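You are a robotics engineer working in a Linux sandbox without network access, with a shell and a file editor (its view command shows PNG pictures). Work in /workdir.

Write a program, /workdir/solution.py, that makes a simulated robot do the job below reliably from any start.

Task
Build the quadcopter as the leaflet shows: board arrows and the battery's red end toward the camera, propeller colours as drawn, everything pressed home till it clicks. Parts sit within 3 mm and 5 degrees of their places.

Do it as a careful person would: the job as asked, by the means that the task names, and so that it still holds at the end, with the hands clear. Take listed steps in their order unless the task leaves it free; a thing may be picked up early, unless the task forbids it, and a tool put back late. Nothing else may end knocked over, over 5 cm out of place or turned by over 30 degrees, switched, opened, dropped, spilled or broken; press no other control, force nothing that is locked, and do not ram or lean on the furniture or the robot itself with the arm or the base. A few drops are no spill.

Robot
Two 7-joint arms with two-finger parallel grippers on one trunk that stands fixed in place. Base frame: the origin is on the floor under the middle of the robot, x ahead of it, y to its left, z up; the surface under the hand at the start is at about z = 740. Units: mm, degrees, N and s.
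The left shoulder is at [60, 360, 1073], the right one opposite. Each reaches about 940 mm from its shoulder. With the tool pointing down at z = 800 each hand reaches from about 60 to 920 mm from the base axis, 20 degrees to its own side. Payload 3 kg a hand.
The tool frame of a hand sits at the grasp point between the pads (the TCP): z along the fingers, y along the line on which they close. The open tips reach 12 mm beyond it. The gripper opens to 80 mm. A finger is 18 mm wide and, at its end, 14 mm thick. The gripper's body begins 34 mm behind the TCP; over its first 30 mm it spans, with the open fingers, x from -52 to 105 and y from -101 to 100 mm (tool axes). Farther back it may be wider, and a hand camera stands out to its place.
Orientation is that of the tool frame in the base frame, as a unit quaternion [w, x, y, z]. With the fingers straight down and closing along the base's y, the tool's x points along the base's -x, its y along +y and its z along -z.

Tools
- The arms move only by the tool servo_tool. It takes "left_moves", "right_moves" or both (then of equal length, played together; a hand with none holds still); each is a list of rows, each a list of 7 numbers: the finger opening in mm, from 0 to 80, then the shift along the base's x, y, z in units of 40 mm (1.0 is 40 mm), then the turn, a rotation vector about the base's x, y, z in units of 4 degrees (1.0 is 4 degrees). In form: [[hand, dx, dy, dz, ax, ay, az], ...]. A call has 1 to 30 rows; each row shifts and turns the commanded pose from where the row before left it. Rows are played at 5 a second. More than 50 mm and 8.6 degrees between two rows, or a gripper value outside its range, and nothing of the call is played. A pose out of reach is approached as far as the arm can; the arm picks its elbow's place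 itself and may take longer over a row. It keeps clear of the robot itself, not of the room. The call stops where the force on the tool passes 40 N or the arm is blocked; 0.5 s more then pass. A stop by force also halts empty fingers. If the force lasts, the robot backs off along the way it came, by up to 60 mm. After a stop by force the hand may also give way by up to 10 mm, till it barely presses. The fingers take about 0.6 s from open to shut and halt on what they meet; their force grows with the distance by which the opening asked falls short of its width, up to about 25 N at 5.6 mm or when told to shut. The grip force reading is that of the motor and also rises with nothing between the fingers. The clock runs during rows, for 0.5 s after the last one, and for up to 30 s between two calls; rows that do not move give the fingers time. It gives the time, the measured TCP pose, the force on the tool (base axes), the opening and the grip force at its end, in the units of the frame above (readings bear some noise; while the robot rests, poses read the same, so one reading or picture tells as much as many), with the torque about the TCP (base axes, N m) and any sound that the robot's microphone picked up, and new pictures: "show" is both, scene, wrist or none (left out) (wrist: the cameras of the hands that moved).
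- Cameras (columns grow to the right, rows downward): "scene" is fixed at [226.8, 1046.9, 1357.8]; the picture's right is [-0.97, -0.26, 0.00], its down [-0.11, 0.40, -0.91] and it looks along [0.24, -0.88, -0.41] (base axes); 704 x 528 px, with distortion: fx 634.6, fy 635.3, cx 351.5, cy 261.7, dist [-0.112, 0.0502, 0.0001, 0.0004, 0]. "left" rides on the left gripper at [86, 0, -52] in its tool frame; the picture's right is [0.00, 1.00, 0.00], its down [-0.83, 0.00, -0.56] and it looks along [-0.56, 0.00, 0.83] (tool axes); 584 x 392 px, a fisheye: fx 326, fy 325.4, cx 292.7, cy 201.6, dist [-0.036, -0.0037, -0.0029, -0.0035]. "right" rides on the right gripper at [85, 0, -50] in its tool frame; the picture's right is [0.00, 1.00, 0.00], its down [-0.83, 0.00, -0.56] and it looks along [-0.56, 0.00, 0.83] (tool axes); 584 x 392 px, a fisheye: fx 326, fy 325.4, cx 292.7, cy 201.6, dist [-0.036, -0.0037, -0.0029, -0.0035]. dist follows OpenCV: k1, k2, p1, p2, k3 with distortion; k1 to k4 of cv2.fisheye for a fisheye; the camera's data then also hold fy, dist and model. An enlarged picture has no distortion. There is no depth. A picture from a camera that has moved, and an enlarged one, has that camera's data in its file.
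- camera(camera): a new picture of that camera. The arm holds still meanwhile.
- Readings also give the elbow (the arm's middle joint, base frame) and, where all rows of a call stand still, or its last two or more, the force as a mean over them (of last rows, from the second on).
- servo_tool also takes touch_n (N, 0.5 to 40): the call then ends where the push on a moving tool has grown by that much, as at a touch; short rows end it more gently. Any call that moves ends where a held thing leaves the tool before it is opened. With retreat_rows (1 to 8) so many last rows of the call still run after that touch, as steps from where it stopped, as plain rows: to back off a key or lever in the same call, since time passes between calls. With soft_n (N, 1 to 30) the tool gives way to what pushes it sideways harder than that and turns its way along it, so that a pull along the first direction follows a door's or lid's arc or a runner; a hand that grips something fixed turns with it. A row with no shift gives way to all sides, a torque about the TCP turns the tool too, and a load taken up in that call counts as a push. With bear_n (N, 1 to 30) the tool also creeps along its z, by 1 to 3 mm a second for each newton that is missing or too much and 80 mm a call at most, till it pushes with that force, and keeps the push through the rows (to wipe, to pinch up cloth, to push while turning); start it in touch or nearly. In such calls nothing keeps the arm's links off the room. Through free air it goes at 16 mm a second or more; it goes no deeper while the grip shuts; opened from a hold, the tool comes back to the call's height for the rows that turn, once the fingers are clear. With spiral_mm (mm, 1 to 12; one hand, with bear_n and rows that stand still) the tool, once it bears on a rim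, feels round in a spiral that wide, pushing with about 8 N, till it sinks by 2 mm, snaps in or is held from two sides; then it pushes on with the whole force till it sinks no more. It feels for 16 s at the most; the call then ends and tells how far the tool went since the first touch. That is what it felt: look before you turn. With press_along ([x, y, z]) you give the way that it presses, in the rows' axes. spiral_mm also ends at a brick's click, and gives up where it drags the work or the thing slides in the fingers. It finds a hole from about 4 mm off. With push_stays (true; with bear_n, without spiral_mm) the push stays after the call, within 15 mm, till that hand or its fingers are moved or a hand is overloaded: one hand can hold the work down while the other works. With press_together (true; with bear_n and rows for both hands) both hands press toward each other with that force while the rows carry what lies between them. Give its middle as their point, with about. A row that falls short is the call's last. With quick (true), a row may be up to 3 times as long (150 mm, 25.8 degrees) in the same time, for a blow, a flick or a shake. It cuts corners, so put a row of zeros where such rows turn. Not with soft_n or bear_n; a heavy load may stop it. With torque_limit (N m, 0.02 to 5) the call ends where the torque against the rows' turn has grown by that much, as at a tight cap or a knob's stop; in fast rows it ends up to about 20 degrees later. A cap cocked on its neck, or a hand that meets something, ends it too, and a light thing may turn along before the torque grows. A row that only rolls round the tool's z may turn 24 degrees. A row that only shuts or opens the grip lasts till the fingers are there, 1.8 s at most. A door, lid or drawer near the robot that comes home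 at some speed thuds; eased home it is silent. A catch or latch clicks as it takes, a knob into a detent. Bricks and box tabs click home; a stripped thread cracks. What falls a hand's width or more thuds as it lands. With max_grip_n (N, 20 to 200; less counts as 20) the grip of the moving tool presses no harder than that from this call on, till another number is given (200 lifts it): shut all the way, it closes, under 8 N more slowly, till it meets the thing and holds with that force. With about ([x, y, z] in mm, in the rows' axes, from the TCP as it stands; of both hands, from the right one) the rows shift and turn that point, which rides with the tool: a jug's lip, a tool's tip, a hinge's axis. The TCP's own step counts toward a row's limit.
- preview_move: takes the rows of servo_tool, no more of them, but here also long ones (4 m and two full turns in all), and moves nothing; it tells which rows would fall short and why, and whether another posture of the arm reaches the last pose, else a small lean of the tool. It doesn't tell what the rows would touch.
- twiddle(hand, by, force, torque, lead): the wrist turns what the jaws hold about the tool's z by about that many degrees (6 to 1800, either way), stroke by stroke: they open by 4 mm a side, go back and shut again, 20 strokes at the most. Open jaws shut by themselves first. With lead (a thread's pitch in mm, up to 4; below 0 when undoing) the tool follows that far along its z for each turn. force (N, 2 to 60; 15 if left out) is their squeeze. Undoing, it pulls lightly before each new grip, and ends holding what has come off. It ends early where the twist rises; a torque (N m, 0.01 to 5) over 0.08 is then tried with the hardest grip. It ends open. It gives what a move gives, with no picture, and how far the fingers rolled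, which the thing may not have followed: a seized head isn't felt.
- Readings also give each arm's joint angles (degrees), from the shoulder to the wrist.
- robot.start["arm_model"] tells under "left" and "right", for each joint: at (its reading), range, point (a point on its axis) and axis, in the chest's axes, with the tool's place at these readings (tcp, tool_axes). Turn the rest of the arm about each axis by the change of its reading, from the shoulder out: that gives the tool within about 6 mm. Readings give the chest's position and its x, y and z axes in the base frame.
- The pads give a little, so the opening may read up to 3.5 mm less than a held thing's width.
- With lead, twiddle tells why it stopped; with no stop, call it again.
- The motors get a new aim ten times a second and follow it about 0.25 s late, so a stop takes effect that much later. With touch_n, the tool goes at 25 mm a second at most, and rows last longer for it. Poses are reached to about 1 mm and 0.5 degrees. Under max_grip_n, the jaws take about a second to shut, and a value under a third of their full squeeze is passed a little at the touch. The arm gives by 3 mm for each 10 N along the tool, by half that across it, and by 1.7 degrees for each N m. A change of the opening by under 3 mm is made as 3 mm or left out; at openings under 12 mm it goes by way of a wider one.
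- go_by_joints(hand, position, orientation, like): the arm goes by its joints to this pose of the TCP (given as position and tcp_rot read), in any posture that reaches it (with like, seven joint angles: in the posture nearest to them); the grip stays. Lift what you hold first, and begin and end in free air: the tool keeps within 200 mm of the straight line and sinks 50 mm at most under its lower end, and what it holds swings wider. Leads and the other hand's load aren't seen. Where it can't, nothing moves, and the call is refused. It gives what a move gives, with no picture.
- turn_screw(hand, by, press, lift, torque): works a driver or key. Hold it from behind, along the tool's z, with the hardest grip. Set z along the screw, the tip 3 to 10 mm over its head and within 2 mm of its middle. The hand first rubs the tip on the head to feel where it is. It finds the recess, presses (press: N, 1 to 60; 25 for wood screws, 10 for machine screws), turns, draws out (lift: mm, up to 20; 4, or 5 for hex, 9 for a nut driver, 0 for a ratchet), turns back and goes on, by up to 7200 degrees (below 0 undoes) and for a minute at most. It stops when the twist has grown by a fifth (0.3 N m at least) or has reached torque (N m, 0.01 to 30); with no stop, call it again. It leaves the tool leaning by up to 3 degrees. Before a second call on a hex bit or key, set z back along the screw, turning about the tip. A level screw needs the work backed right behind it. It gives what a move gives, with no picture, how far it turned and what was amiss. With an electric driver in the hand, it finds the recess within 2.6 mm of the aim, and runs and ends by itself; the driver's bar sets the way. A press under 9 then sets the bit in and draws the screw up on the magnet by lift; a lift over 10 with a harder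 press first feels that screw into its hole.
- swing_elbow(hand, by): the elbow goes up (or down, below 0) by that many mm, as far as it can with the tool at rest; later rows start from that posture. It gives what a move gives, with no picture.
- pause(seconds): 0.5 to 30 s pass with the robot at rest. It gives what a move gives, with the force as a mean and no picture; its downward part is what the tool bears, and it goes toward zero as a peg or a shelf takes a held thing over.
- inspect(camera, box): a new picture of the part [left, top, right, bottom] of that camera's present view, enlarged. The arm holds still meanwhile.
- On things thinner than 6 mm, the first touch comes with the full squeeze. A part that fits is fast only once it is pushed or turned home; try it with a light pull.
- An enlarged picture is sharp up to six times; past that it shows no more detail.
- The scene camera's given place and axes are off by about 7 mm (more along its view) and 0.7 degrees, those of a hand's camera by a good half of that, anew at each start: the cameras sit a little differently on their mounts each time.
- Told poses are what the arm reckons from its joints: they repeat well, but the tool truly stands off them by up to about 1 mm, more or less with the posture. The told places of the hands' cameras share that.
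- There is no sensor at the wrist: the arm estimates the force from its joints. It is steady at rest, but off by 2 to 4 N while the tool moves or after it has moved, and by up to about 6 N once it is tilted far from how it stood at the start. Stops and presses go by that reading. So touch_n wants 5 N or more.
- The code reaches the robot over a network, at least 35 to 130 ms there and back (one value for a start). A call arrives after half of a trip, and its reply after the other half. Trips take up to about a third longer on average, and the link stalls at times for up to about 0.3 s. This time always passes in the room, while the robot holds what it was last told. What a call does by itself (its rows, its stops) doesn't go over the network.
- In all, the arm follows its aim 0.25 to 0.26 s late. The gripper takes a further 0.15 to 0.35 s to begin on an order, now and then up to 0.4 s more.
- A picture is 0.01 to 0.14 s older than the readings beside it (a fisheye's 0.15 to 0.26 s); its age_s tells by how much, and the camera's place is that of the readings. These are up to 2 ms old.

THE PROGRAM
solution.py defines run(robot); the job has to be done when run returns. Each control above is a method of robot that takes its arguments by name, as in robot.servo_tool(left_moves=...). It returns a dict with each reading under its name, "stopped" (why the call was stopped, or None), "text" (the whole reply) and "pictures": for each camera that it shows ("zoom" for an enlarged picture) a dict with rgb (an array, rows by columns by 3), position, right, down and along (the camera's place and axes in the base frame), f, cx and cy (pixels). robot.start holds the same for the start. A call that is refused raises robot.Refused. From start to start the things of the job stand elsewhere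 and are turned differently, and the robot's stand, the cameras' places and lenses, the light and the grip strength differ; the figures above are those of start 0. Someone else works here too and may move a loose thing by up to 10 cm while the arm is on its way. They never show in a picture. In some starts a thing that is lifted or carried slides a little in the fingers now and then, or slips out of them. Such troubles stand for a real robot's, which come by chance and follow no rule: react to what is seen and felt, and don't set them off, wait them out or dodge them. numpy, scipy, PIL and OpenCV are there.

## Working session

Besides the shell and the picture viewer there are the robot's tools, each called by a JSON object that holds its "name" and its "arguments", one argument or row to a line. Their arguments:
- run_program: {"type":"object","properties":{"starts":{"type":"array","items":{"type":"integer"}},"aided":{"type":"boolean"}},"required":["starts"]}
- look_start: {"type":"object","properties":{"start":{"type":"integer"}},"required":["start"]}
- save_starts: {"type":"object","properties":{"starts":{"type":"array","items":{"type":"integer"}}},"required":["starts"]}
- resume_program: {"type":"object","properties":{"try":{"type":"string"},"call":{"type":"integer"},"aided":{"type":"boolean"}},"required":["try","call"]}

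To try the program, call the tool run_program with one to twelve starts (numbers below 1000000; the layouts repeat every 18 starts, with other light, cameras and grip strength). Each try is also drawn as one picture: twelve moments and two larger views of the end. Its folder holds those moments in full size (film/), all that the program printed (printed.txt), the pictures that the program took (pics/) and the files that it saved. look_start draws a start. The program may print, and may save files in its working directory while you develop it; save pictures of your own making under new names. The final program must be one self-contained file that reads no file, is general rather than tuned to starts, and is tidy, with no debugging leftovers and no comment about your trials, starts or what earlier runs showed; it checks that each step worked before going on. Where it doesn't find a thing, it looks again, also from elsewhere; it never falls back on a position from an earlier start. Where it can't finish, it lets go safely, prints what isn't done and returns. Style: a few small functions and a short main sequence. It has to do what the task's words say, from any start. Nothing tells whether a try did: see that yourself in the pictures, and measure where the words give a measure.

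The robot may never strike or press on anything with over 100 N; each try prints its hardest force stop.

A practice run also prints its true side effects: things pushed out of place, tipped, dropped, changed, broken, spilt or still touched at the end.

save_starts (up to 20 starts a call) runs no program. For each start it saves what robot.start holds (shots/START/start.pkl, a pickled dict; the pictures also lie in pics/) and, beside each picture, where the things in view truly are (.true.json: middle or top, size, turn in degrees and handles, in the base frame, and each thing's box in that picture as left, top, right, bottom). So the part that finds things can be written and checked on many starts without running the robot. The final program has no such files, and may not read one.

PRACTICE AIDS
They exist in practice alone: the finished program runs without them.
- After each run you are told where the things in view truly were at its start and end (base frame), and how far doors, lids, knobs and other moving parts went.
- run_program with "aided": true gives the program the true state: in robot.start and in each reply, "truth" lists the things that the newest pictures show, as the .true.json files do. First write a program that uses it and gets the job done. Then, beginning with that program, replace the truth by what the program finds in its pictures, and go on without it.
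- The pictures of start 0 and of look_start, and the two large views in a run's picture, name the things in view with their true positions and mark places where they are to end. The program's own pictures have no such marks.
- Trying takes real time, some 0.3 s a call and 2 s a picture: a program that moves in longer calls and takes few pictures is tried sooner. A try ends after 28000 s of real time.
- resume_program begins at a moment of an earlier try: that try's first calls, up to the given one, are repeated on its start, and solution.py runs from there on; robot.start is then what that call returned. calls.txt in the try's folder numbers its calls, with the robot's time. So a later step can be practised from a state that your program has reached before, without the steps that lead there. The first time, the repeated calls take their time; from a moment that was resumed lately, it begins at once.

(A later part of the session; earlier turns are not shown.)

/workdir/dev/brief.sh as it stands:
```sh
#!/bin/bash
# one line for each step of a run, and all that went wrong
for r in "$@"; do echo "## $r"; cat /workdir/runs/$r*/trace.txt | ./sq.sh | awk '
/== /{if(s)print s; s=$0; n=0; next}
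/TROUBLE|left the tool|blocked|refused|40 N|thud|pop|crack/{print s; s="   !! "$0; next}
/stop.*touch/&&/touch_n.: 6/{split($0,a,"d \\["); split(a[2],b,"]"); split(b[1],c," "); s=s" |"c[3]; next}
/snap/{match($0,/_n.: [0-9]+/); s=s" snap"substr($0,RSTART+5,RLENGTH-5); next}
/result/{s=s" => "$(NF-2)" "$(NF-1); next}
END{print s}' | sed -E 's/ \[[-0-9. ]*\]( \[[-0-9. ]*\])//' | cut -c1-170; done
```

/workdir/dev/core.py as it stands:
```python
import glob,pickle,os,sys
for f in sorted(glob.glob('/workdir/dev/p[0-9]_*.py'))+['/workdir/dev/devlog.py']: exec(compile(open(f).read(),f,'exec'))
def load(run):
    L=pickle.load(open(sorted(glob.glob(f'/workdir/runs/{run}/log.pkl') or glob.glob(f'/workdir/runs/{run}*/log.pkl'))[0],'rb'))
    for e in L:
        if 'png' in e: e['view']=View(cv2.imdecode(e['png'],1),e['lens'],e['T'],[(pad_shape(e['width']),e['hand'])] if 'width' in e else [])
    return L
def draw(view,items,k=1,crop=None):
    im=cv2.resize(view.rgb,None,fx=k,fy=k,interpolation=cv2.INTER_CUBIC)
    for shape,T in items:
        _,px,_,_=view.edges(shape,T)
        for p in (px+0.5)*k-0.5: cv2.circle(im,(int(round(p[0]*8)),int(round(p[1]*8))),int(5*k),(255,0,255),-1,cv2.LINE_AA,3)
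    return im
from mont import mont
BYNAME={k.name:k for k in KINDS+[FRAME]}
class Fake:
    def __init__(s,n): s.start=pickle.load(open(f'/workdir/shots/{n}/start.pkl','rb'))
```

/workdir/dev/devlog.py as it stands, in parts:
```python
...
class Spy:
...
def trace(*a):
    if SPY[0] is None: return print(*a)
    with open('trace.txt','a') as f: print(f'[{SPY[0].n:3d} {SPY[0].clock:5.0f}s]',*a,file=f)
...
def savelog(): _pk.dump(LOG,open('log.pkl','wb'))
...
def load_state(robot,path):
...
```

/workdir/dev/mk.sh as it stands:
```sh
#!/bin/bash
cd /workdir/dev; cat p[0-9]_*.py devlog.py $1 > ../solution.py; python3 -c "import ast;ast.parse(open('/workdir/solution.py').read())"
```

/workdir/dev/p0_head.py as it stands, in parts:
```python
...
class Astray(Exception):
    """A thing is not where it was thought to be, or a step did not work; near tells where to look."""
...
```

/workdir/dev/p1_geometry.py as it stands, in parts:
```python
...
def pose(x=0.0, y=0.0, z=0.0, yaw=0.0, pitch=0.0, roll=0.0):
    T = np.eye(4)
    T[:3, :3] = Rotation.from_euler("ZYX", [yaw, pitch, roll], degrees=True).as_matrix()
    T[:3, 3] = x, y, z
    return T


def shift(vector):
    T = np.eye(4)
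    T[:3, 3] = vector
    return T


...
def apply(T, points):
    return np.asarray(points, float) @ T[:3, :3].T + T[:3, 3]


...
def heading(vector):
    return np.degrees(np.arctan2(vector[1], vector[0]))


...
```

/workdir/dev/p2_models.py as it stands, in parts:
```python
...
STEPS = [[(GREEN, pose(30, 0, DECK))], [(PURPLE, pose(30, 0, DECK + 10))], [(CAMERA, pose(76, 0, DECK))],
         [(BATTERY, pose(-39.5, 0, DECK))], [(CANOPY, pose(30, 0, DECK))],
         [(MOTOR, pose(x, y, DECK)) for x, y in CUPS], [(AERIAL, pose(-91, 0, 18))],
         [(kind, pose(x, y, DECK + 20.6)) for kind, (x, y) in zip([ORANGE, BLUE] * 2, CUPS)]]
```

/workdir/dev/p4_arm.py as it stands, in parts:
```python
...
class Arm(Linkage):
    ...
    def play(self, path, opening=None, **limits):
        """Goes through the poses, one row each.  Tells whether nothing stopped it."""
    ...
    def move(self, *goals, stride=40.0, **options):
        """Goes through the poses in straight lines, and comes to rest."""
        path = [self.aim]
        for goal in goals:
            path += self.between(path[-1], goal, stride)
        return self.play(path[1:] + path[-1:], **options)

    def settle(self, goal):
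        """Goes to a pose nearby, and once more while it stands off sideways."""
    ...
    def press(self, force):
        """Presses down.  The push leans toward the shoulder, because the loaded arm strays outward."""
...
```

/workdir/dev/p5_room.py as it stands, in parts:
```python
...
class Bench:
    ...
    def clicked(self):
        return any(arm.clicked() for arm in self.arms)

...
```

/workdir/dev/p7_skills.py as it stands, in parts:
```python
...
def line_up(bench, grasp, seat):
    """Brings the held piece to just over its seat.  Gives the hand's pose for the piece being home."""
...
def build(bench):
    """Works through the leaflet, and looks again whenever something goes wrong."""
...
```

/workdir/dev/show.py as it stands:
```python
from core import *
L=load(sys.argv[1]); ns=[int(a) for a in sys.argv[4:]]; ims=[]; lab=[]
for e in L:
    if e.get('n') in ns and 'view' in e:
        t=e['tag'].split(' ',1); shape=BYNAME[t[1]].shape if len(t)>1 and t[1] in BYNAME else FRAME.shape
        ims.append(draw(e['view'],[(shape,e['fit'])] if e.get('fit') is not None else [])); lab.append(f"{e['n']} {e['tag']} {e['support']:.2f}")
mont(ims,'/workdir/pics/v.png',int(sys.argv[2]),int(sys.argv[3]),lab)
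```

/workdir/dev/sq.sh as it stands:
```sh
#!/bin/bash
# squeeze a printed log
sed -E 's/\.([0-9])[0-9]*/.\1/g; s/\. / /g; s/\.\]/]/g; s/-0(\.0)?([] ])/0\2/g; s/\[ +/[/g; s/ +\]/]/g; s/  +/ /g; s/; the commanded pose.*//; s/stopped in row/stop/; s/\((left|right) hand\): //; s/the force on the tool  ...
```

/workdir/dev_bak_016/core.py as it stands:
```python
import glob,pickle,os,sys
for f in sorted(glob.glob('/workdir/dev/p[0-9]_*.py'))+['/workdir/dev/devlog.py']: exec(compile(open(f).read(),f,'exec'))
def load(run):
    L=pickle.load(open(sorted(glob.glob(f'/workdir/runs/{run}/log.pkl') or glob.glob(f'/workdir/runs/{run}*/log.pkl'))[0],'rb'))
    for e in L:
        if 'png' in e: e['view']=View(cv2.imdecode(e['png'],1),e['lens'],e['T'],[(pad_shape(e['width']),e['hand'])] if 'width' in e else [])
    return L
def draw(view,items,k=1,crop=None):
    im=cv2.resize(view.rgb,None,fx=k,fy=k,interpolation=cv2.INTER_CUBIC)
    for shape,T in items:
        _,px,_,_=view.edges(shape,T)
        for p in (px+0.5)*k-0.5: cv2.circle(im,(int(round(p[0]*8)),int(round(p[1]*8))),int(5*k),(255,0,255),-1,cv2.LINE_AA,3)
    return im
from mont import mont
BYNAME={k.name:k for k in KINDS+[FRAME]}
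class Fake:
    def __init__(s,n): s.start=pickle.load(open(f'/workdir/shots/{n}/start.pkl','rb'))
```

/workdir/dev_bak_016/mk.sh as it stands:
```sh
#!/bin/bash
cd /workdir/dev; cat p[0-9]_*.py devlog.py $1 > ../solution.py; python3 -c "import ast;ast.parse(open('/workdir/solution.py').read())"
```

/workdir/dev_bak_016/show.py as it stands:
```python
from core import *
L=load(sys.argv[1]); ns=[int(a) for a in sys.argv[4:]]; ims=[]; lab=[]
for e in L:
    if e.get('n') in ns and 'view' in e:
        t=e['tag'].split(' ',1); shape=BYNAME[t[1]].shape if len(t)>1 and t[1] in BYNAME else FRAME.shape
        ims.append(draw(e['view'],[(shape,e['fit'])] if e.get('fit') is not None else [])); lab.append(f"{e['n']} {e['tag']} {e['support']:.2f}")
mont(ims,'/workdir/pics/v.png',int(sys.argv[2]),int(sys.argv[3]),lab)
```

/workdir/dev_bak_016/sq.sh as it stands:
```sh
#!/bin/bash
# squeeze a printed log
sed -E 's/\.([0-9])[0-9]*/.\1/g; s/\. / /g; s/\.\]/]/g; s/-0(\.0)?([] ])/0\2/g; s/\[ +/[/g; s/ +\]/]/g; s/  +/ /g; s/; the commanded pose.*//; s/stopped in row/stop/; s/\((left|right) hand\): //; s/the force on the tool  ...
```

```bash
cd /workdir/dev; ./brief.sh 017_start7 017_start1 017_start8
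```

```text
## 017_start7
[64 93s] == green board 16 left
   !! [96 144s] l {} d [-2.8 1.1 0.4] F [1.4 -1.6 -0.2] w 44.0 ['stop 3 the force on the tool passed its limit at 40 N (the readings are from after the stop) => False inf
   !! [98 144s] TROUBLE the green board has not clicked home [578.9 122.9] |0.7
   !! [112 167s] l {} d [-0.4 0.7 0.1] F [0.7 -1 -0.6] w 49.6 ['stop 2 the force on the tool passed its limit at 40 N (the readings are from after the stop) => False inf
   !! [114 167s] TROUBLE the green board has not clicked home [577.5 118.5] => False 0.4
[130 190s] == purple board 15 left |2.5 snap23 => True 0.4
[158 227s] == camera 12 right |3.8 |4.5 |3.8 |2.0 snap23 => True 0.3
[202 289s] == battery 12 left |1.7 snap23 => True 0.4
[233 334s] == canopy 18 right
   !! [241 353s] r {} d F [-0.8 -0.6 -0.7] w 19.6 ['stop 9 the held thing left the tool
   !! [241 353s] TROUBLE the hand was stopped on its way [592.6 -205.9]
[246 357s] == canopy 17 right |1.1 snap23 => True 0.4
[279 405s] == motor 0 right |0.6
   !! [298 430s] TROUBLE the motor is not in its seat [512.8 58.2]
[307 446s] == motor 0 right |3.2 |3.5 |0.4 snap15 => True 0.3
[349 506s] == motor 1 right |0.3
   !! [370 537s] TROUBLE the motor is not in its seat [659.2 21.8]
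[381 552s] == motor 36 left |1.4 |1.6 snap23 => True 0.4
[417 604s] == relay motor 35 right
   !! [420 618s] TROUBLE the motor has moved [512.7 57]
   !! [435 637s] TROUBLE the motor is out of reach [660.8 19.0]
## 017_start1
[64 90s] == green board 18 left
   !! [101 148s] TROUBLE the frame has moved [684.3 -32.5] |1.4 => False 0.3
[115 170s] == purple board 28 right |1.2 |1.8 snap15 => True 0.4
[149 219s] == camera 4 left |4.1 |4.3 |4.3 |4.5 |4.7 |4.8 |4.7 |4.0 |4.2 |3.8 |4.2 |4.4 |4.8 |4.6
   !! [221 313s] TROUBLE the camera does not go in [670.5 -104.3] |-14.7
[233 326s] == camera 0 left
   !! [235 332s] TROUBLE the camera has moved [589.7 -174.2]
[256 352s] == relay camera 52 right |
[270 379s] == camera 1 left |4.0 |4.4 |4.7 |4.3 |4.5 |4.8 |5.0 |1.1 |2.5 snap15 => True 0.5
[337 459s] == battery 18 right |5.8 |5.4 |1.7 |1.6 snap15 => True 0.1
[379 519s] == canopy 15 right |1.2 snap23
   !! [414 567s] TROUBLE the frame has moved [662.9 -28.1] => True 0.5
[425 584s] == motor 0 right snap15 => True 0.3
[453 621s] == motor 0 left |3 |4.1 |4.1 |0.9 |2.3 snap23 => True 0.1
[495 679s] == motor 9 right
   !! [503 698s] r {} d F [0.3 1.6 -3.1] w 0.0 ['stop 5 the held thing left the tool
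   !! [503 698s] TROUBLE the hand was stopped on its way [564.9 -263.6]
[507 702s] == motor 8 right |1.0 snap15 => True 0.2
[536 741s] == motor 38 left |3.5 snap15 => True 0.4
[569 789s] == relay aerial 210 right |
[582 822s] == aerial 112 left snap15 => True 0.4
[620 885s] == blue propeller 13 left |6.9 |8.8 |1.8 snap23 => True 0.5
[660 941s] == orange propeller 14 right |8.2 |7.9 snap15 => True 0.8
[697 994s] == orange propeller 22 left |8.4 |8.5 |1.6 |1.8 snap23 => True 0.6
[740 1059s] == blue propeller 30 right |7.7 |8.3 |6.2 |6.7 |8.5 |8.5 |7.8 |7.0 |9.0 |7.3 |6.6 |8.5 |8.7 |6.7
   !! [815 1157s] TROUBLE the blue propeller does not go in [731.3 53.5]
[824 1171s] == blue propeller 21 left |6.8 |8.5 |1.6
   !! [856 1221s] TROUBLE the frame has moved [656.6 -30.1]
## 017_start8
[62 90s] == green board 18 left
   !! [96 143s] TROUBLE the frame has moved [656.7 86.6] => False 0.2
[110 166s] == relay purple board 93 right
   !! [117 184s] r {'touch_n': 9} d F [-0.1 0.8 0] w 54.0 ['stop 7 the force on the tool passed its limit at 40 N (the readings are from after the stop)
   !! [117 184s] TROUBLE something is in the way of the fingers [845.4 -27.0]
[121 188s] == relay purple board 95 right |
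[132 210s] == purple board 15 right
[134 212s] == purple board 15 right |2.0 |2.2 snap15 => True 0.4
[163 246s] == camera 6 left |2.0 |1.5 snap15 => True 0.3
[197 294s] == battery 14 left |1.3 |1.3 snap15 => True 0.3
[230 338s] == canopy 14 right |1.5 |3.0 snap23 => True 0.3
[266 391s] == motor 0 left |3.7 |3.6 |5.3 |4.4 |3.8 |4.7 |5.6 |4.3 |1.1
   !! [332 473s] TROUBLE the motor is not in its seat [529.1 120.4]
[343 482s] == motor 0 left snap23 => True 0.2
[371 525s] == motor 1 right |1.1 |2.2 snap23 => True 0.3
[405 577s] == motor 24 right |3.5 |4.9 |4.9 |1.5 |3.0 snap15 => True 0.2
[449 634s] == relay motor 33 right
   !! [451 640s] TROUBLE the motor has moved [528.4 121.8]
[468 662s] == relay motor 36 right
   !! [472 676s] TROUBLE the motor has moved [525.8 120.3]
   !! [484 697s] r {} d F [-0.9 1.1 -2.5] w 80.2 ['the right forearm leant on something, up to 102 N', 'hardest press of base, trunk or arm so far: 93 N', 'stop 8 the arm
   !! [484 697s] TROUBLE the hand was stopped on its way [375.3 -221.8]
[493 708s] == relay motor 35 right
[496 720s] == relay motor 35 left
   !! [499 733s] TROUBLE the motor has moved [545.6 124.1]
```

```bash
cd /workdir/dev; ./sq.sh < ../runs/017_start1/trace.txt | awk -F'[][ ]+' '$2>=88 && $2<=182' | cut -c1-130 | grep -v "spot"; echo; ./sq.sh < ../runs/017_start8/trace.txt | awk -F'[][ ]+' '($2>=88 && $2<=98)||($2>=110 && $2<=131)||($2>=472&&$2<=486)' | cut -c1-330
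```

```text
[88 132s] l {} d [0.4 -0.8 42.6] F [0 1.1 -3.8] w 45.8
[89 132s] frame 0.7 [0.1 0.0 0.1 0 0 0.0]
[90 132s] seat green board 0.9 [0.3 0.4 -0.3 -0.1 0.1 0.0]
[90 132s] press left 16 [687.8 -62.7 776.6 -84.2 0 0]
[92 135s] frame 0.7 [-0.4 -0.4 -0.2 0 0.0 0]
[96 140s] l {'touch_n': 6} d [0.9 -0.6 1.3] F [-2 -0.3 4.1] w 9.8
[97 142s] l {'bear_n': 15} d [0.8 -0.5 1.2] F [-0.5 -0.7 15.8] w 9.8
[98 144s] l {'bear_n': 23} d [0.7 -0.5 1.2] F [1.2 -2.4 24.2] w 9.8
[99 146s] l {'bear_n': 30} d [0.6 -0.5 1.2] F [2.3 -2.6 30] w 9.4
[100 148s] l {} d [-4.4 2.3 25.5] F [-0.2 1.2 -1.2] w 49.7
[101 148s] frame 0.4 [-2.1 -19.3 -1.2 -0.3 0.2 0.0]
[101 148s] TROUBLE the frame has moved [684.3 -32.5]
[104 154s] frame 0.7 [-3.8 -21.8 0.2 0.0 0.0 0]
[105 154s] press left 44 [665.2 -60.6 776.6 5.7 0 0]
[107 159s] frame 0.7 [-0.2 0.3 -0.2 0.0 0.1 0.1]
[109 162s] l {'touch_n': 6} d [0.6 0.1 1.4] F [-0.8 0.6 2.1] w 9.1 ["stop 7 touch
[110 164s] l {'bear_n': 15} d [0.7 0.1 1.3] F [0.1 0.7 16.1] w 9.1
[111 166s] l {'bear_n': 23} d [0.6 0.1 1.3] F [1.4 -0.6 24.4] w 9.1
[112 168s] l {'bear_n': 30} d [0.6 0.1 1.3] F [-0.1 -0.5 31.1] w 9.1
[113 170s] l {} d [-4.7 3.3 27.1] F [-0.8 -0.8 -3.4] w 50.0
[114 170s] frame 0.7 [-0.3 -0.2 0.2 0.0 0.0 0]
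[115 170s] seat green board 0.9 [0.0 -0.2 0 0 -0.2 0.0]
[115 170s] result green board clicked False 0.3 0.2
[115 170s] == purple board 28 right [821.0 -188.8 753.5 34.9 0 0] [665.3 -60.1 779.2 95.7 -0.1 0.0]
[116 174s] walk left 17 10 4 [452.1 200.0 1020.9 2.0 -0.2 0] [60.3 -22.3 -37.3 145.4 -16.6 53.4 37] [19.2 -17.9 2.9 145.8 1.1 51.8
[117 176s] swing left [40.4 -18.7 -17.9 145.8 -7.2 52.1 29.9] [38.8 -18.5 -16.4 145.8 -6.5 52 29.2] [0.3 0.1 0.3]
[118 177s] swing left [19.2 -17.9 2.9 145.8 1.1 51.8 23.4] [19.4 -17.8 2.7 145.8 1.1 51.7 23.3] [0.2 0 0.1]
[121 185s] piece purple board 0.9 [-1.8 -0.2 -0.5 0.1 0 -0.1]
[127 194s] took 37.1 38.0
[129 198s] load purple board 0.8 [0.3 -0.4 0.3 0.2 0 -0.1]
[130 198s] frame 0.8 [-2.1 -0.2 0.2 0.1 0.0 0.0]
[132 200s] load purple board 0.8 [0.0 0 0.0 0.0 0 0.0]
[133 200s] frame 0.8 [0.0 -0.1 0.1 0 0 0]
[136 206s] r {'touch_n': 6} d [0.3 -0.2 1.2] F [0.5 0 0.8] w 37.1 ["stop 12 touch
[137 206s] frame 0.8 [-0.3 0.5 0.1 0 0.1 0]
[138 207s] r {} d [0.3 -0.3 1.2] F [0.6 -0.1 0.7] w 46.2
[139 209s] r {} d [0.0 -0.2 46.0] F [1.7 -0.4 -1.3] w 46.2
[140 209s] frame 0.8 [-0.1 0.1 -0.3 0.0 0 0]
[141 209s] seat purple board 0.9 [0 -0.2 1.4 -0.3 0.0 0.0]
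[141 209s] press right 17 [665.3 -57.6 786.7 95.8 0 0]
[143 212s] frame 0.7 [0 0.0 0.0 0 0 0.0]
[145 215s] r {'touch_n': 6} d [0.4 0.6 1.8] F [0.3 1.6 -1.1] w 8.4 ["stop 7 touch
[146 217s] r {'bear_n': 15} d [0.2 0.5 0.6] F [0.7 1.6 15] w 8.4 ['heard: snap']
[147 219s] r {} d [-2.8 -1.1 34.9] F [1.2 0.4 -0.6] w 50.0
[148 219s] frame 0.8 [0.0 0 0.0 0 0.0 0]
[149 219s] seat purple board 0.9 [0 -0.1 0.3 -0.2 0 0]
[149 219s] result purple board clicked True 0.4 0.0
[149 219s] == camera 4 left [559.9 -215.7 758.7 -3.0 0 0] [670.0 -103.3 774.7 -84.1 0.1 0.0]
[152 230s] piece camera 0.8 [1.8 0.9 -0.2 0.3 0.0 0.0]
[158 239s] took 18.5 19.0
[160 243s] load camera 0.8 [-2.3 0 1.4 0.8 0.8 0.3]
[161 243s] frame 0.7 [2.0 0.6 0.5 -0.1 0.0 0]
[163 245s] load camera 0.9 [2.6 0.0 -1.3 -0.6 -0.5 -0.2]
[164 245s] frame 0.7 [0.0 -0.1 -0.3 0 0 0]
[168 251s] l {'touch_n': 6} d [0.0 -0.1 4.1] F [0.6 0.3 -0.1] w 18.5 ["stop 6 touch
[169 252s] l {} d [-0.3 -0.5 8.1] F [1.4 0.7 -1.7] w 18.5
[170 253s] l {} d [-0.1 -0.6 7.3] F [0.3 0.8 -1.1] w 18.5
[171 255s] l {'touch_n': 6} d [0 -0.6 4.3] F [-0.3 0.3 -0.3] w 18.5 ["stop 5 touch
[172 256s] l {} d [0 -0.9 8.4] F [0 0.4 -2.3] w 18.5
[173 257s] l {} d [0.7 1.4 7.2] F [-0.7 -0.8 -2] w 18.5
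[174 258s] l {} d [-0.2 0.8 7.0] F [0 -0.5 -1.6] w 18.5
[175 260s] l {'touch_n': 6} d [0.1 0.4 4.3] F [1.4 1.3 -0.9] w 18.5 ["stop 6 touch
[176 261s] l {} d [0.0 0.1 7.6] F [0.3 1.1 -2.1] w 18.5
[177 262s] l {} d [1.0 0.7 7.2] F [-1.1 0.3 -1.7] w 18.5
[178 263s] l {} d [0.8 0.6 6.3] F [-1.4 0.7 -0.5] w 18.5
[179 264s] l {} d [0.6 0.4 6.5] F [-0.7 1 0.6] w 18.5
[180 265s] l {'touch_n': 6} d [1.1 -0.3 4.5] F [-0.6 -0.6 1.6] w 18.5 ["stop 5 touch
[181 266s] l {} d [1.0 0.0 8.3] F [-0.6 0.8 -1.1] w 18.5
[182 268s] l {} d [-0.6 0.4 7.5] F [-0.6 0 0.7] w 18.5

[89 132s] frame 0.7 [-0.1 -0.1 0.1 0.0 0 0]
[91 136s] l {'touch_n': 6} d [0 0 -0.1] F [0.9 0 0.5] w 9.9
[92 138s] l {'bear_n': 15} d [-0.1 0.0 -0.2] F [1.3 0.3 15.8] w 9.9
[93 140s] l {'bear_n': 23} d [-0.1 0.0 -0.2] F [1.7 0.2 22.2] w 9.9
[94 142s] l {'bear_n': 30} d [-0.1 0.0 -0.2] F [1.5 0 30.8] w 9.9
[95 143s] l {} d [-5.1 2.2 25.5] F [1.5 1.3 -0.4] w 49.8
[96 143s] frame 0.4 [-0.6 16.9 -0.1 0.2 0.3 0.2]
[96 143s] TROUBLE the frame has moved [656.7 86.6]
[110 166s] seat green board 0.9 [0 0.2 0.0 0.0 0 0]
[110 166s] result green board clicked False 0.2 0.1
[110 166s] == relay purple board 93 right [844.8 -28.1 756.0 35.3 -21 0] [530.0 -60 740.0 107.3 0.0 -0.1]
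[113 178s] piece purple board 0.9 [1.1 0.3 -0.6 -0.2 0.1 0.0]
[117 184s] r {'touch_n': 9} d F [-0.1 0.8 0] w 54.0 ['stop 7 the force on the tool passed its limit at 40 N (the readings are from after the stop)
[117 184s] TROUBLE something is in the way of the fingers [845.4 -27.0]
[121 188s] spot purple board 0.9 [847.5 -26.2 740.1 47.1 0 0]
[121 188s] == relay purple board 95 right [846.6 -26.8 756.0 35.1 -21 0] [530 -60 740.0 107.1 0 0]
[123 193s] piece purple board 0.9 [-0.2 0.1 -0.7 0 0.1 0]
[127 200s] took 37.2 42.6
[129 204s] load purple board 0.5 [-0.3 2.8 -3.4 -1.0 18.9 4.0]
[130 206s] r {'touch_n': 6} d F [-2.6 0.2 -2.4] w 37.2 ["stop 7 touch
[472 676s] piece motor 0.5 [-14.8 1.2 -12.1 -14.9 0 0]
[472 676s] TROUBLE the motor has moved [525.8 120.3]
[475 683s] frame 0.8 [0.2 0.6 0.0 0.0 0 0.0]
[477 683s] spot motor 0.6 [530.8 122.8 752.1 0.3 0 0.0]
[478 683s] spot motor 0.8 [664.4 195.5 752.3 0.3 0 0.0]
[479 686s] walk right 9 14 2 [446.1 -34.2 1002.5 33.7 5.7 0.0] [46.8 0.2 -6.8 127.9 0.8 57.4 5.6] [22.7 0.4 17.2 127.5 0.6 57.7 5.8]
[480 688s] swing right [22.7 0.4 17.2 127.5 0.6 57.7 5.8] [46.8 0.4 -6.8 127.6 0.7 57.7 5.6] [0.1 0.3 0.1]
[480 688s] walk right 4 14 2 [445.8 -34.1 1002.5 34 5.7 0] [46.8 0.4 -6.8 127.6 0.7 57.7 5.6] [22.8 0.4 17.2 127.5 0.5 57.7 5.7]
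[481 690s] swing right [22.8 0.4 17.2 127.5 0.5 57.7 5.7] [46.8 0.4 -6.8 127.6 0.7 57.7 5.6] [0 0 0]
[481 690s] walk right 4 14 2 [445.8 -34.1 1002.5 34 5.7 0] [46.8 0.4 -6.8 127.6 0.7 57.7 5.6] [22.8 0.4 17.2 127.5 0.5 57.7 5.7]
[482 691s] swing right [22.8 0.4 17.2 127.5 0.5 57.7 5.7] [46.8 0.4 -6.8 127.6 0.7 57.7 5.6] [0 0 0]
[482 691s] walk right 4 14 2 [445.8 -34.1 1002.5 34 5.7 0] [46.8 0.4 -6.8 127.6 0.7 57.7 5.6] [22.8 0.4 17.2 127.5 0.5 57.7 5.7]
[483 693s] swing right [22.8 0.4 17.2 127.5 0.5 57.7 5.7] [46.8 0.4 -6.8 127.6 0.7 57.7 5.6] [0 0 0]
[484 697s] r {} d F [-0.9 1.1 -2.5] w 80.2 ['the right forearm leant on something, up to 102 N', 'hardest press of base, trunk or arm so far: 93 N', 'stop 8 the arm was blocked (forearm on something outside)
[484 697s] TROUBLE the hand was stopped on its way [375.3 -221.8]
[484 697s] walk right 0 9 2 [375.3 -221.8 1075 13.6 2.9 -0.4] [31.6 -35.5 -7.2 151 -4.3 67.3 13.9] [13.3 -35.6 9.4 150.8 5.8 67.5 4.8]
[485 698s] swing right [13.3 -35.6 9.4 150.8 5.8 67.5 4.8] [13.5 -35.7 9.2 150.9 5.7 67.5 4.8] [0 -0.1 0.2]
```

```bash
cd /workdir/dev; ./sq.sh < ../runs/017_start1/trace.txt | awk -F'[][ ]+' '$2>=183 && $2<=337' | grep -v "{} d" | cut -c1-110 | grep -v "spot" | sed -E 's/\{.touch_n.: 6\}//; s/ F .*//' ; python3 show.py 017_start1 2 750 163 164 
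```

```text
[185 271s] l  d [-1.1 -0.6 4.7]
[188 275s] l  d [0.5 -2.0 4.8]
[191 279s] l  d [0.2 2.1 4.7]
[193 280s] load camera 0.9 [0.0 0.0 0 0 0 0.0]
[194 280s] frame 0.7 [0 0.2 0 0 0 0.0]
[195 282s] l {'touch_n': 9} d [0 0 11.3]
[196 282s] load camera 0.9 [0 0 0.0 0 0.0 0]
[197 282s] frame 0.7 [-0.3 0.1 0.1 0 0 0]
[198 284s] l {'touch_n': 9} d [-0.2 1.2 7.7]
[201 287s] l  d [-0.3 0.1 4.0]
[204 291s] l  d [0.0 -0.8 4.2]
[207 295s] l  d [0.4 0.0 3.8]
[210 299s] l  d [1.0 0 4.2]
[213 303s] l  d [-0.6 0.2 4.4]
[217 308s] l  d [0.4 -2.3 4.8]
[220 312s] l  d [0.8 1.6 4.6]
[221 313s] TROUBLE the camera does not go in [670.5 -104.3]
[224 317s] load camera 0.9 [-0.1 0.0 -1.3 0.0 0.6 0.1]
[225 320s] l  d [-80.9 -69.3 -14.7]
[229 326s] frame 0.8 [1.0 -0.2 -0.4 0 -0.2 0.0]
[233 326s] == camera 0 left [589.7 -174.2 758.7 -92.3 0 0] [670.8 -105.9 774.8 -84.3 0 0]
[235 332s] piece camera 0.0 
[235 332s] TROUBLE the camera has moved [589.7 -174.2]
[238 336s] frame 0.8 [0 0.0 0 0 0 0]
[256 352s] == relay camera 52 right [625.4 -140.5 754.9 -2.0 0 0] [527.3 -84.9 740 -62.0 0.0 0.0]
[259 362s] piece camera 0.9 [-2.7 1.7 0.0 0.1 0 0]
[265 370s] took 26.6 27.0
[267 373s] load camera 0.8 [-1.5 -0.3 0 0.1 1.2 -0.2]
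[268 376s] r  d
[270 379s] == camera 1 left [527.3 -84.9 758.8 -62.0 0 0] [670.8 -105.8 774.8 -84.3 0 0]
[273 389s] piece camera 0.8 [2.5 0.0 -0.2 -0.8 0 0]
[274 390s] l {'touch_n': 9} d [-142.0 17.8 11.3]
[277 394s] l {'touch_n': 9} d [-142.1 17.7 -16.7]
[279 397s] took 18.5 19.0
[281 400s] load camera 0.9 [0.4 0.3 0 0.0 0 0.4]
[282 400s] frame 0.7 [-0.7 0.2 0.0 0.0 0.2 0.0]
[283 402s] l {'touch_n': 9} d [0.1 -0.2 10.4]
[284 402s] load camera 0.9 [0 0 0 0.0 0 0.0]
[285 402s] frame 0.7 [0.2 0.0 0.1 0 0 0.0]
[286 404s] l {'touch_n': 9} d [0.2 -0.4 6.6]
[287 406s] l  d [0.7 -0.3 4.0]
[290 410s] l  d [0.2 -1.1 4.4]
[295 416s] l  d [0.2 1.1 4.7]
[298 419s] l  d [1.4 -0.3 4.3]
[303 425s] l  d [-0.2 -0.5 4.5]
[308 431s] l  d [0.6 -1.9 4.8]
[312 436s] l  d [0.1 1.5 5.0]
[314 437s] load camera 0.9 [0.0 0 0 -0.1 0 0.0]
[315 437s] frame 0.7 [0.6 0.4 0.0 0.1 0.0 0]
[316 439s] l {'touch_n': 9} d [0.1 -0.6 10.3]
[319 441s] load camera 0.9 [0 0 0.0 0.0 0.0 0]
[320 441s] frame 0.7 [-0.1 0.1 0.1 0 0.0 0.0]
[321 443s] l {'touch_n': 9} d [0.0 0.0 6.7]
[324 446s] l  d [-0.7 0 1.1]
[325 446s] frame 0.7 [-0.2 -0.2 -0.1 -0.1 0 0.0]
[328 450s] frame 0.8 [0.1 -0.1 0.2 0 0.0 0]
[329 450s] seat camera 0.8 [0.0 0 1.1 0.1 -0.1 -0.1]
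[329 450s] press left 3 [671.3 -105.9 790.2 -84.3 0 0]
[331 452s] frame 0.7 [-0.1 0.0 -0.3 0.0 0.0 0.0]
[333 456s] l  d [0 0.3 2.5]
[334 458s] l {'bear_n': 15} d [-0.4 0.6 1.2]
[336 459s] frame 0.7 [0.0 -0.6 0 0 0 0]
[337 459s] seat camera 0.8 [0 0.4 0.1 -0.1 0 0.3]
[337 459s] result camera clicked True 0.5 0.3
[337 459s] == battery 18 right [645.6 137.3 761.6 -72.8 12 0] [659.3 9.6 777.6 95.6 11.7 0.1]
```

View /workdir/pics/v.png

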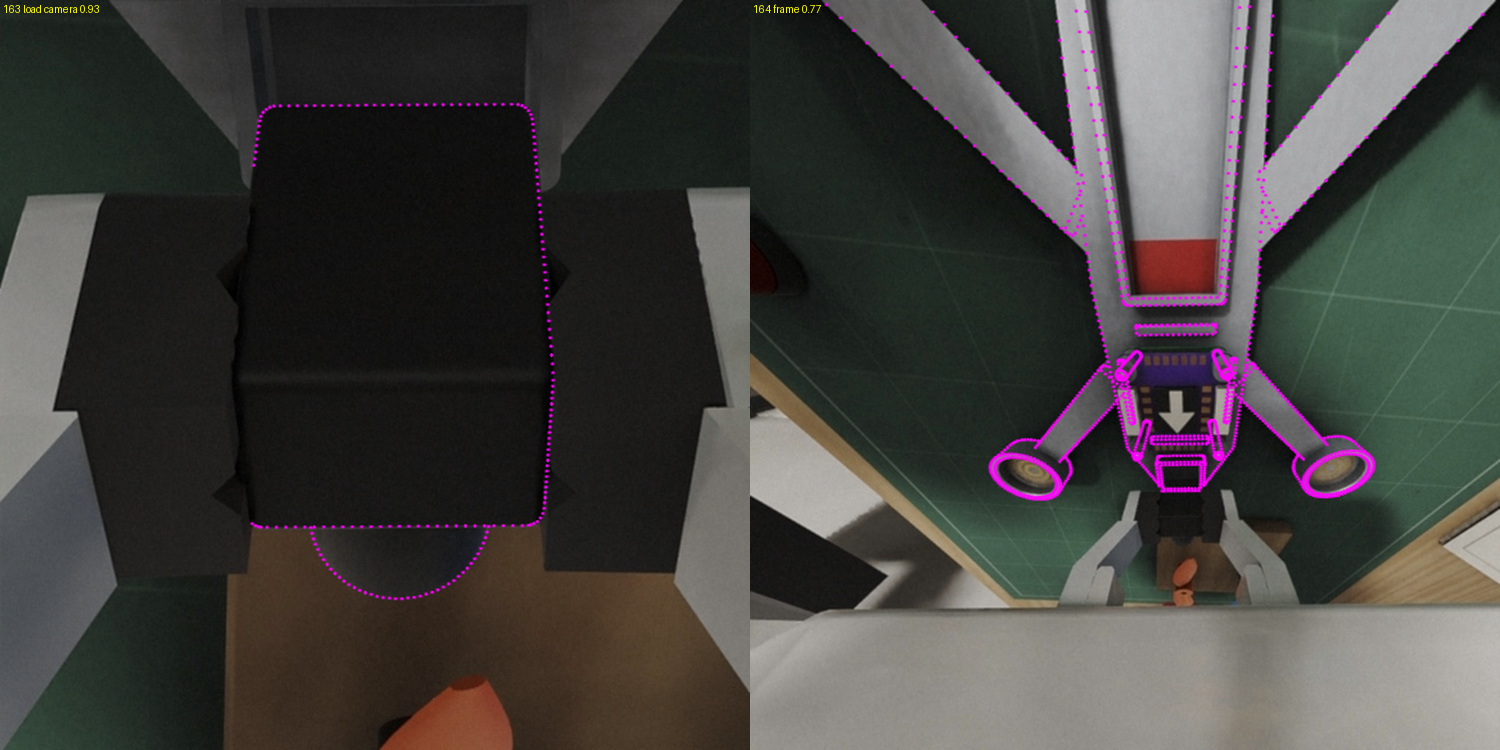

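```bash
cd /workdir/dev; cat > e12.py <<'E'


MOST=0
def lower(grasp, goal):
    arm=grasp.arm; arm.ref=goal
    for aside in [(0,0),(1,0),(0,1),(-1,-1),(1.5,-1.5)]:
        for mode in ('push','spiral'):
            target = shift(apply(pose(yaw=heading(goal[:3, 1]) - 90), [*aside, 0])) @ goal
            arm.settle(pose(z=grasp.piece.kind.entry+2)@target)
            arm.move(pose(z=-1) @ target, stride=1.6, touch_n=6)
            trace('TEST',aside,mode)
            if (arm.T-goal)[2,3]>2.7:
                if mode=='push':
                    for f in (8,14):
                        if (arm.T-goal)[2,3]>2.7: arm.press(f)
                else:
                    arm.play([arm.aim]*3,bear_n=8,spiral_mm=3)
            arm.move(pose(z=3)@arm.aim,stride=2)
            arm.move(pose(z=grasp.piece.kind.entry+2)@arm.aim,stride=3)
            goal=line_up(B[0],grasp,SEAT[0]); arm.ref=goal
    raise Astray('end',[0,0])
B=[0];SEAT=[STEPS[2][0][1]]
def run(robot):
    robot=Spy(robot); robot.n=149; b=B[0]=load_state(robot,'/workdir/runs/017_start1/state_149.pkl')
    try: build(b)
    finally: savelog()
E
./mk.sh e12.py
```

```text
(no output)
```

{"name": "resume_program", "arguments": {
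  "try": "017_start1",
  "call": 149
}}

```text
start 1: the program ran to its end; ended at 255 s after 24 calls; force stops 0; side effects: quad camera is still touched; picture: runs/018_start1/film.png
truly, at the start (base frame, mm): quadcopter frame middle [684.0, -27.0, 760.0], turned -84.0 degrees; green motor board middle [503.0, -122.0, 745.0], turned 130.0 degrees; purple flight board middle [822.0, -188.0, 745.0], turned -145.0 degrees; black camera middle [567.0, -215.0, 751.0], turned -2.0 degrees; yellow flight battery middle [645.0, 138.0, 750.0], turned 107.0 degrees; red canopy middle [688.0, -399.0, 755.0], turned 84.0 degrees; white aerial middle [869.0, 12.0, 747.0], turned 129.0 degrees; quadcopter motor middle [565.0, -333.0, 754.0], turned 94.0 degrees; quadcopter motor middle [750.0, 115.0, 754.0], turned 21.0 degrees; quadcopter motor middle [510.0, -25.0, 754.0], turned -99.0 degrees; quadcopter motor middle [861.0, 117.0, 754.0], turned 112.0 degrees; orange propeller middle [683.0, -229.0, 768.0], turned -86.0 degrees; orange propeller middle [626.0, 332.0, 768.0], turned -81.0 degrees; blue propeller middle [738.0, -229.0, 768.0], turned -87.0 degrees; blue propeller middle [679.0, 346.0, 768.0], turned -78.0 degrees; long peg board middle [679.0, 346.0, 755.0], turned -76.0 degrees
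truly, at the end (base frame, mm): quadcopter frame middle [662.0, -25.0, 770.0], turned -84.0 degrees; green motor board middle [666.0, -59.0, 771.0], turned -84.0 degrees; purple flight board middle [666.0, -59.0, 781.0], turned -84.0 degrees; black camera middle [671.0, -110.0, 777.0], turned -84.0 degrees; yellow flight battery middle [645.0, 138.0, 750.0], turned 107.0 degrees; red canopy middle [688.0, -399.0, 755.0], turned 84.0 degrees; white aerial middle [869.0, 12.0, 747.0], turned 129.0 degrees; quadcopter motor middle [565.0, -333.0, 754.0], turned 94.0 degrees; quadcopter motor middle [750.0, 115.0, 754.0], turned 21.0 degrees; quadcopter motor middle [510.0, -25.0, 754.0], turned -99.0 degrees; quadcopter motor middle [861.0, 117.0, 754.0], turned 112.0 degrees; orange propeller middle [683.0, -229.0, 768.0], turned -86.0 degrees; orange propeller middle [626.0, 332.0, 768.0], turned -81.0 degrees; blue propeller middle [738.0, -229.0, 768.0], turned -87.0 degrees; blue propeller middle [679.0, 346.0, 768.0], turned -78.0 degrees; short peg board middle [710.0, -229.0, 755.0], turned -90.0 degrees
Trouble: the frame has moved
```

```bash
cd /workdir/dev; ./sq.sh < ../runs/018_start1/trace.txt | grep -v "{} d\|touch_n.: 9" | cut -c1-330 | awk '!/load|frame/ || /[1-9]\.|0\.[4-9] .*\]|0\.[4-9]\]/'
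```

```text
[149 219s] == camera 4 left [559.9 -215.7 758.7 -3.0 0 0] [670.0 -103.3 774.7 -84.1 0.1 0.0]
[152 230s] piece camera 0.8 [1.6 0.7 -0.2 0.3 0 0.0]
[158 239s] took 18.5 19.0
[160 243s] load camera 0.8 [-2.8 0 2.1 0.3 1.3 0.2]
[161 243s] frame 0.7 [1.8 0.3 0.2 -0.1 0.0 -0.1]
[165 247s] load camera 0.8 [2.9 0.2 -1.3 -0.7 0.0 0.1]
[166 247s] frame 0.7 [0.1 0.0 -0.1 0 0.0 0.0]
[169 252s] l {'touch_n': 6} d [0.3 0.6 0.4] F [0.2 -0.2 0.6] w 18.5 ['heard: snap', "stop 6 touch
[169 252s] TEST (0, 0) push
[172 254s] load camera 0.7 [0.2 -0.1 -0.2 0.0 -0.7 -0.4]
[173 254s] frame 0.3 [0.5 0.2 0.5 0.1 0 -0.1]
[173 254s] TROUBLE the frame has moved [662.9 -29.6]
```

```bash
cd /workdir/dev; cat > e12.py <<'E'


MOST=0
def lower(grasp, goal):
    arm=grasp.arm; arm.ref=goal
    for aside in [(1,0),(0,1),(-0.8,-0.8),(1.5,-1.5)]:
        for mode in ('push','spiral'):
            target = shift(apply(pose(yaw=heading(goal[:3, 1]) - 90), [*aside, 0])) @ goal
            arm.settle(pose(z=grasp.piece.kind.entry+2)@target)
            arm.move(pose(z=1.8) @ target, stride=1.0, touch_n=5)
            trace('TEST',aside,mode)
            if (arm.T-goal)[2,3]>2.7:
                if mode=='push':
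                    for f in (7,11):
                        if (arm.T-goal)[2,3]>2.7: arm.press(f)
                else:
                    arm.play([arm.aim]*3,bear_n=7,spiral_mm=3)
            if arm.clicked(): raise Astray('clicked',[0,0])
            arm.move(pose(z=3)@arm.aim,stride=2)
            arm.move(pose(z=grasp.piece.kind.entry+2)@arm.aim,stride=3)
            goal=line_up(B[0],grasp,SEAT[0]); arm.ref=goal
    raise Astray('end',[0,0])
B=[0];SEAT=[STEPS[2][0][1]]
def run(robot):
    robot=Spy(robot); robot.n=149; b=B[0]=load_state(robot,'/workdir/runs/017_start1/state_149.pkl')
    try: build(b)
    finally: savelog()
E
./mk.sh e12.py
```

```text
(no output)
```

{"name": "resume_program", "arguments": {
  "try": "017_start1",
  "call": 149
}}

```text
start 1: the program ran to its end; ended at 274 s after 40 calls; force stops 0; side effects: quad camera is still touched; picture: runs/019_start1/film.png
truly, at the start (base frame, mm): quadcopter frame middle [684.0, -27.0, 760.0], turned -84.0 degrees; green motor board middle [503.0, -122.0, 745.0], turned 130.0 degrees; purple flight board middle [822.0, -188.0, 745.0], turned -145.0 degrees; black camera middle [567.0, -215.0, 751.0], turned -2.0 degrees; yellow flight battery middle [645.0, 138.0, 750.0], turned 107.0 degrees; red canopy middle [688.0, -399.0, 755.0], turned 84.0 degrees; white aerial middle [869.0, 12.0, 747.0], turned 129.0 degrees; quadcopter motor middle [565.0, -333.0, 754.0], turned 94.0 degrees; quadcopter motor middle [750.0, 115.0, 754.0], turned 21.0 degrees; quadcopter motor middle [510.0, -25.0, 754.0], turned -99.0 degrees; quadcopter motor middle [861.0, 117.0, 754.0], turned 112.0 degrees; orange propeller middle [683.0, -229.0, 768.0], turned -86.0 degrees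; orange propeller middle [626.0, 332.0, 768.0], turned -81.0 degrees; blue propeller middle [738.0, -229.0, 768.0], turned -87.0 degrees; blue propeller middle [679.0, 346.0, 768.0], turned -78.0 degrees; long peg board middle [679.0, 346.0, 755.0], turned -76.0 degrees
truly, at the end (base frame, mm): quadcopter frame middle [661.0, -25.0, 761.0], turned -84.0 degrees; green motor board middle [664.0, -59.0, 761.0], turned -84.0 degrees; purple flight board middle [664.0, -59.0, 771.0], turned -84.0 degrees; black camera middle [670.0, -110.0, 767.0], turned -84.0 degrees; yellow flight battery middle [645.0, 138.0, 750.0], turned 107.0 degrees; red canopy middle [688.0, -399.0, 755.0], turned 84.0 degrees; white aerial middle [869.0, 12.0, 747.0], turned 129.0 degrees; quadcopter motor middle [565.0, -333.0, 754.0], turned 94.0 degrees; quadcopter motor middle [750.0, 115.0, 754.0], turned 21.0 degrees; quadcopter motor middle [510.0, -25.0, 754.0], turned -99.0 degrees; quadcopter motor middle [861.0, 117.0, 754.0], turned 112.0 degrees; orange propeller middle [683.0, -229.0, 768.0], turned -86.0 degrees; orange propeller middle [626.0, 332.0, 768.0], turned -81.0 degrees; blue propeller middle [738.0, -229.0, 768.0], turned -87.0 degrees; blue propeller middle [679.0, 346.0, 768.0], turned -78.0 degrees; short peg board middle [710.0, -229.0, 755.0], turned -90.0 degrees
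Trouble: clicked
```

```bash
cd /workdir/dev; ./sq.sh < ../runs/019_start1/trace.txt | grep -v "{} d\|touch_n.: 9" | cut -c1-330 | awk '!/load|frame/ || /\[-?[1-9]\.| -?[1-9]\.|0\.[4-9] .*\]|0\.[4-9]\]/'
```

```text
[149 219s] == camera 4 left [559.9 -215.7 758.7 -3.0 0 0] [670.0 -103.3 774.7 -84.1 0.1 0.0]
[152 230s] piece camera 0.8 [1.4 0.8 -0.2 0.3 0 0.0]
[158 239s] took 18.5 19.0
[160 243s] load camera 0.9 [-0.1 0.3 0.5 0.2 0.1 0.3]
[161 243s] frame 0.8 [1.7 0.6 0.3 -0.2 0.0 0]
[165 247s] load camera 0.9 [0.7 0 -0.3 -0.1 -0.1 -0.2]
[166 247s] frame 0.7 [0.3 -0.2 -0.1 0.0 0 0]
[173 256s] l {'touch_n': 5} d [0.3 -1.4 5.0] F [0.6 0.7 0.7] w 18.5 ["stop 7 touch
[173 256s] TEST (1, 0) push
[174 258s] l {'bear_n': 7} d [0.5 -1.8 4.9] F [0.1 1.4 8] w 18.5
[175 260s] l {'bear_n': 11} d [0.5 -1.7 4.8] F [0.2 0.6 10.7] w 18.5
[178 262s] load camera 0.9 [0.1 0 0 0 0 0]
[179 262s] frame 0.7 [-0.1 -0.2 0.0 -0.1 0 0]
[183 266s] load camera 0.9 [-0.1 0.0 0.0 0 0 0.0]
[184 266s] frame 0.7 [0.1 0.0 0 0 0.0 0.0]
[188 271s] l {'touch_n': 5} d [0.2 -1.4 4.9] F [-1.1 -0.2 4.6] w 18.5
[188 271s] TEST (1, 0) spiral
[189 274s] l {'bear_n': 7, 'spiral_mm': 3} d [-0.7 0.5 0] F [-1.4 1.3 0.6] w 18.5 ['the left tool went since the first touch: [-1.2, 2.0, -4.8]', 'heard: snap', 'stop 3 it sank and bears again, or is held from two sides
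[189 274s] TROUBLE clicked [0 0]
```

```bash
cd /workdir/dev; ./sq.sh < ../runs/017_start1/trace.txt | awk -F'[][ ]+' '$2>=815' | cut -c1-150 | sed -E 's/\{.touch_n.: 6\}/T6/' | grep -v "touch_n.: 9"; ls ../runs/017_start1/pics | tail -8; python3 show.py 017_start1 3 520 $(./sq.sh < ../runs/017_start1/trace.txt | awk -F'[][ ]+' '$2>=824 && /piece|load|frame|seat/{print $2}' | sort -u | sed -n '1p;4p;5p;6p;7p;8p')
```

```text
[815 1157s] r {} d [-0.2 -1.1 18.9] F [0.5 2 -1.8] w 14.0
[815 1157s] TROUBLE the blue propeller does not go in [731.3 53.5]
[816 1159s] r {} d [0.0 -1.0 54.1] F [0.9 0.6 -3] w 14.0
[817 1163s] r {} d [-139.8 125.2 -20.8] F [-0.1 0.9 -0.3] w 14.0
[818 1163s] load blue propeller 0.7 [0 0 0 -0.1 0.1 -0.2]
[819 1166s] r T6 d [-139.9 125.4 -36.2] F [0.8 -1 2.8] w 14.0
[820 1166s] r {} d [-140.2 125.0 -37.4] F [-0.1 -0.6 2] w 22.8
[821 1168s] r {} d [-140.1 124.6 6.9] F [0.6 0.9 -1.3] w 22.8
[822 1171s] r {} d [-176.9 85.5 154.4] F [1.3 1.8 -0.8] w 80.1
[824 1171s] spot blue propeller 0.8 [591.1 180.9 740.3 92.5 0 0]
[824 1171s] == blue propeller 21 left [591.2 180.3 755.3 -78.4 12 0] [730.7 53.6 791.2 -75.2 11.8 -0.1]
[825 1175s] r {} d [-254.8 -84.2 224.4] F [0 1.2 -1.9] w 80.1
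[825 1175s] walk right 11 14 3 [476.5 -29.4 1016.1 29.8 5.3 0.0] [74.6 4.5 -37.1 121.5 4.1 60.4 5.4] [38.8 3.4 -0.7 121.6 1.0 60.1 7.8]
[826 1176s] swing right [62.7 3.8 -24.9 121.6 2.7 60.2 6.5] [63.2 4 -25.4 121.4 3 60.4 6.2] [0 0.3 -0.1]
[827 1178s] swing right [38.8 3.4 -0.7 121.6 1.0 60.1 7.8] [48 3.7 -10 121.5 1.8 60.4 7.1] [0.1 0.1 0]
[828 1179s] r {} d [-294.4 -169.2 257.2] F [1.1 2.6 -2.2] w 80.1
[828 1179s] walk right 7 11 1 [437.5 -114.3 1048.3 21.8 3.8 0.0] [44.6 -13.5 -11.3 136.1 -2.1 60.8 12.9] [33.2 -13.1 -0.4 135.9 0.7 60.9 10.5]
[829 1180s] swing right [33.2 -13.1 -0.4 135.9 0.7 60.9 10.5] [35.2 -13.2 -2.4 136 0.2 61 10.9] [0.2 -0.3 0.1]
[830 1183s] r {} d [-402.0 -404.3 338.4] F [1.8 0.3 -3] w 80.1
[832 1188s] piece blue propeller 0.8 [-1.6 -0.8 -0.2 -0.2 0.0 0.0]
[836 1194s] took 14.0 15.0
[838 1198s] load blue propeller 0.7 [0.2 -0.3 0.2 0 0.0 0.1]
[839 1198s] frame 0.7 [1.2 0.0 0 -0.3 0.0 0]
[842 1202s] load blue propeller 0.7 [0 0 0 0 0 0]
[843 1202s] frame 0.6 [0.1 -0.1 0.1 0 0 0]
[845 1209s] l T6 d [0.2 0.4 6.8] F [-0.8 0.3 1.2] w 14.0 ["stop 5 touch
[846 1210s] l {} d [-0.6 0.0 11.0] F [0.2 0 0] w 14.0
[847 1211s] l {} d [0 -1.6 10.6] F [-0.5 1.4 -1] w 14.0
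[848 1212s] l {} d [0 -1.7 10.7] F [-0.5 1.4 -1] w 14.0
[849 1213s] l {} d [0.1 -1.3 10.7] F [-0.5 1.3 -0.3] w 14.0
[850 1215s] l T6 d [0.5 -1.0 8.5] F [-1 -0.3 -0.4] w 14.0 ["stop 5 touch
[851 1216s] l {} d [0.5 -0.9 12.3] F [-1.1 0.1 -0.9] w 14.0
[852 1217s] l {} d [-0.3 1.6 10.7] F [-1.3 -1.5 -0.7] w 14.0
[853 1218s] l {} d [-0.3 1.7 10.7] F [-1.3 -1.5 -0.7] w 14.0
[854 1219s] l {} d [-0.3 0.8 10.8] F [-1.3 -1.1 -1.7] w 14.0
[855 1221s] l T6 d [0 0.5 1.6] F [0 -1.2 1.1] w 14.0 ["stop 8 touch
[856 1221s] frame 0.5 [0.0 0.2 -0.1 0.0 0 0.0]
[856 1221s] TROUBLE the frame has moved [656.6 -30.1]
[857 1231s] l {} d [-401.8 299.5 338.7] F [0.1 -1 -1.2] w 14.0
895_zoom.json
895_zoom.png
898_zoom.json
898_zoom.png
899_zoom.json
899_zoom.png
913_zoom.json
913_zoom.png
```

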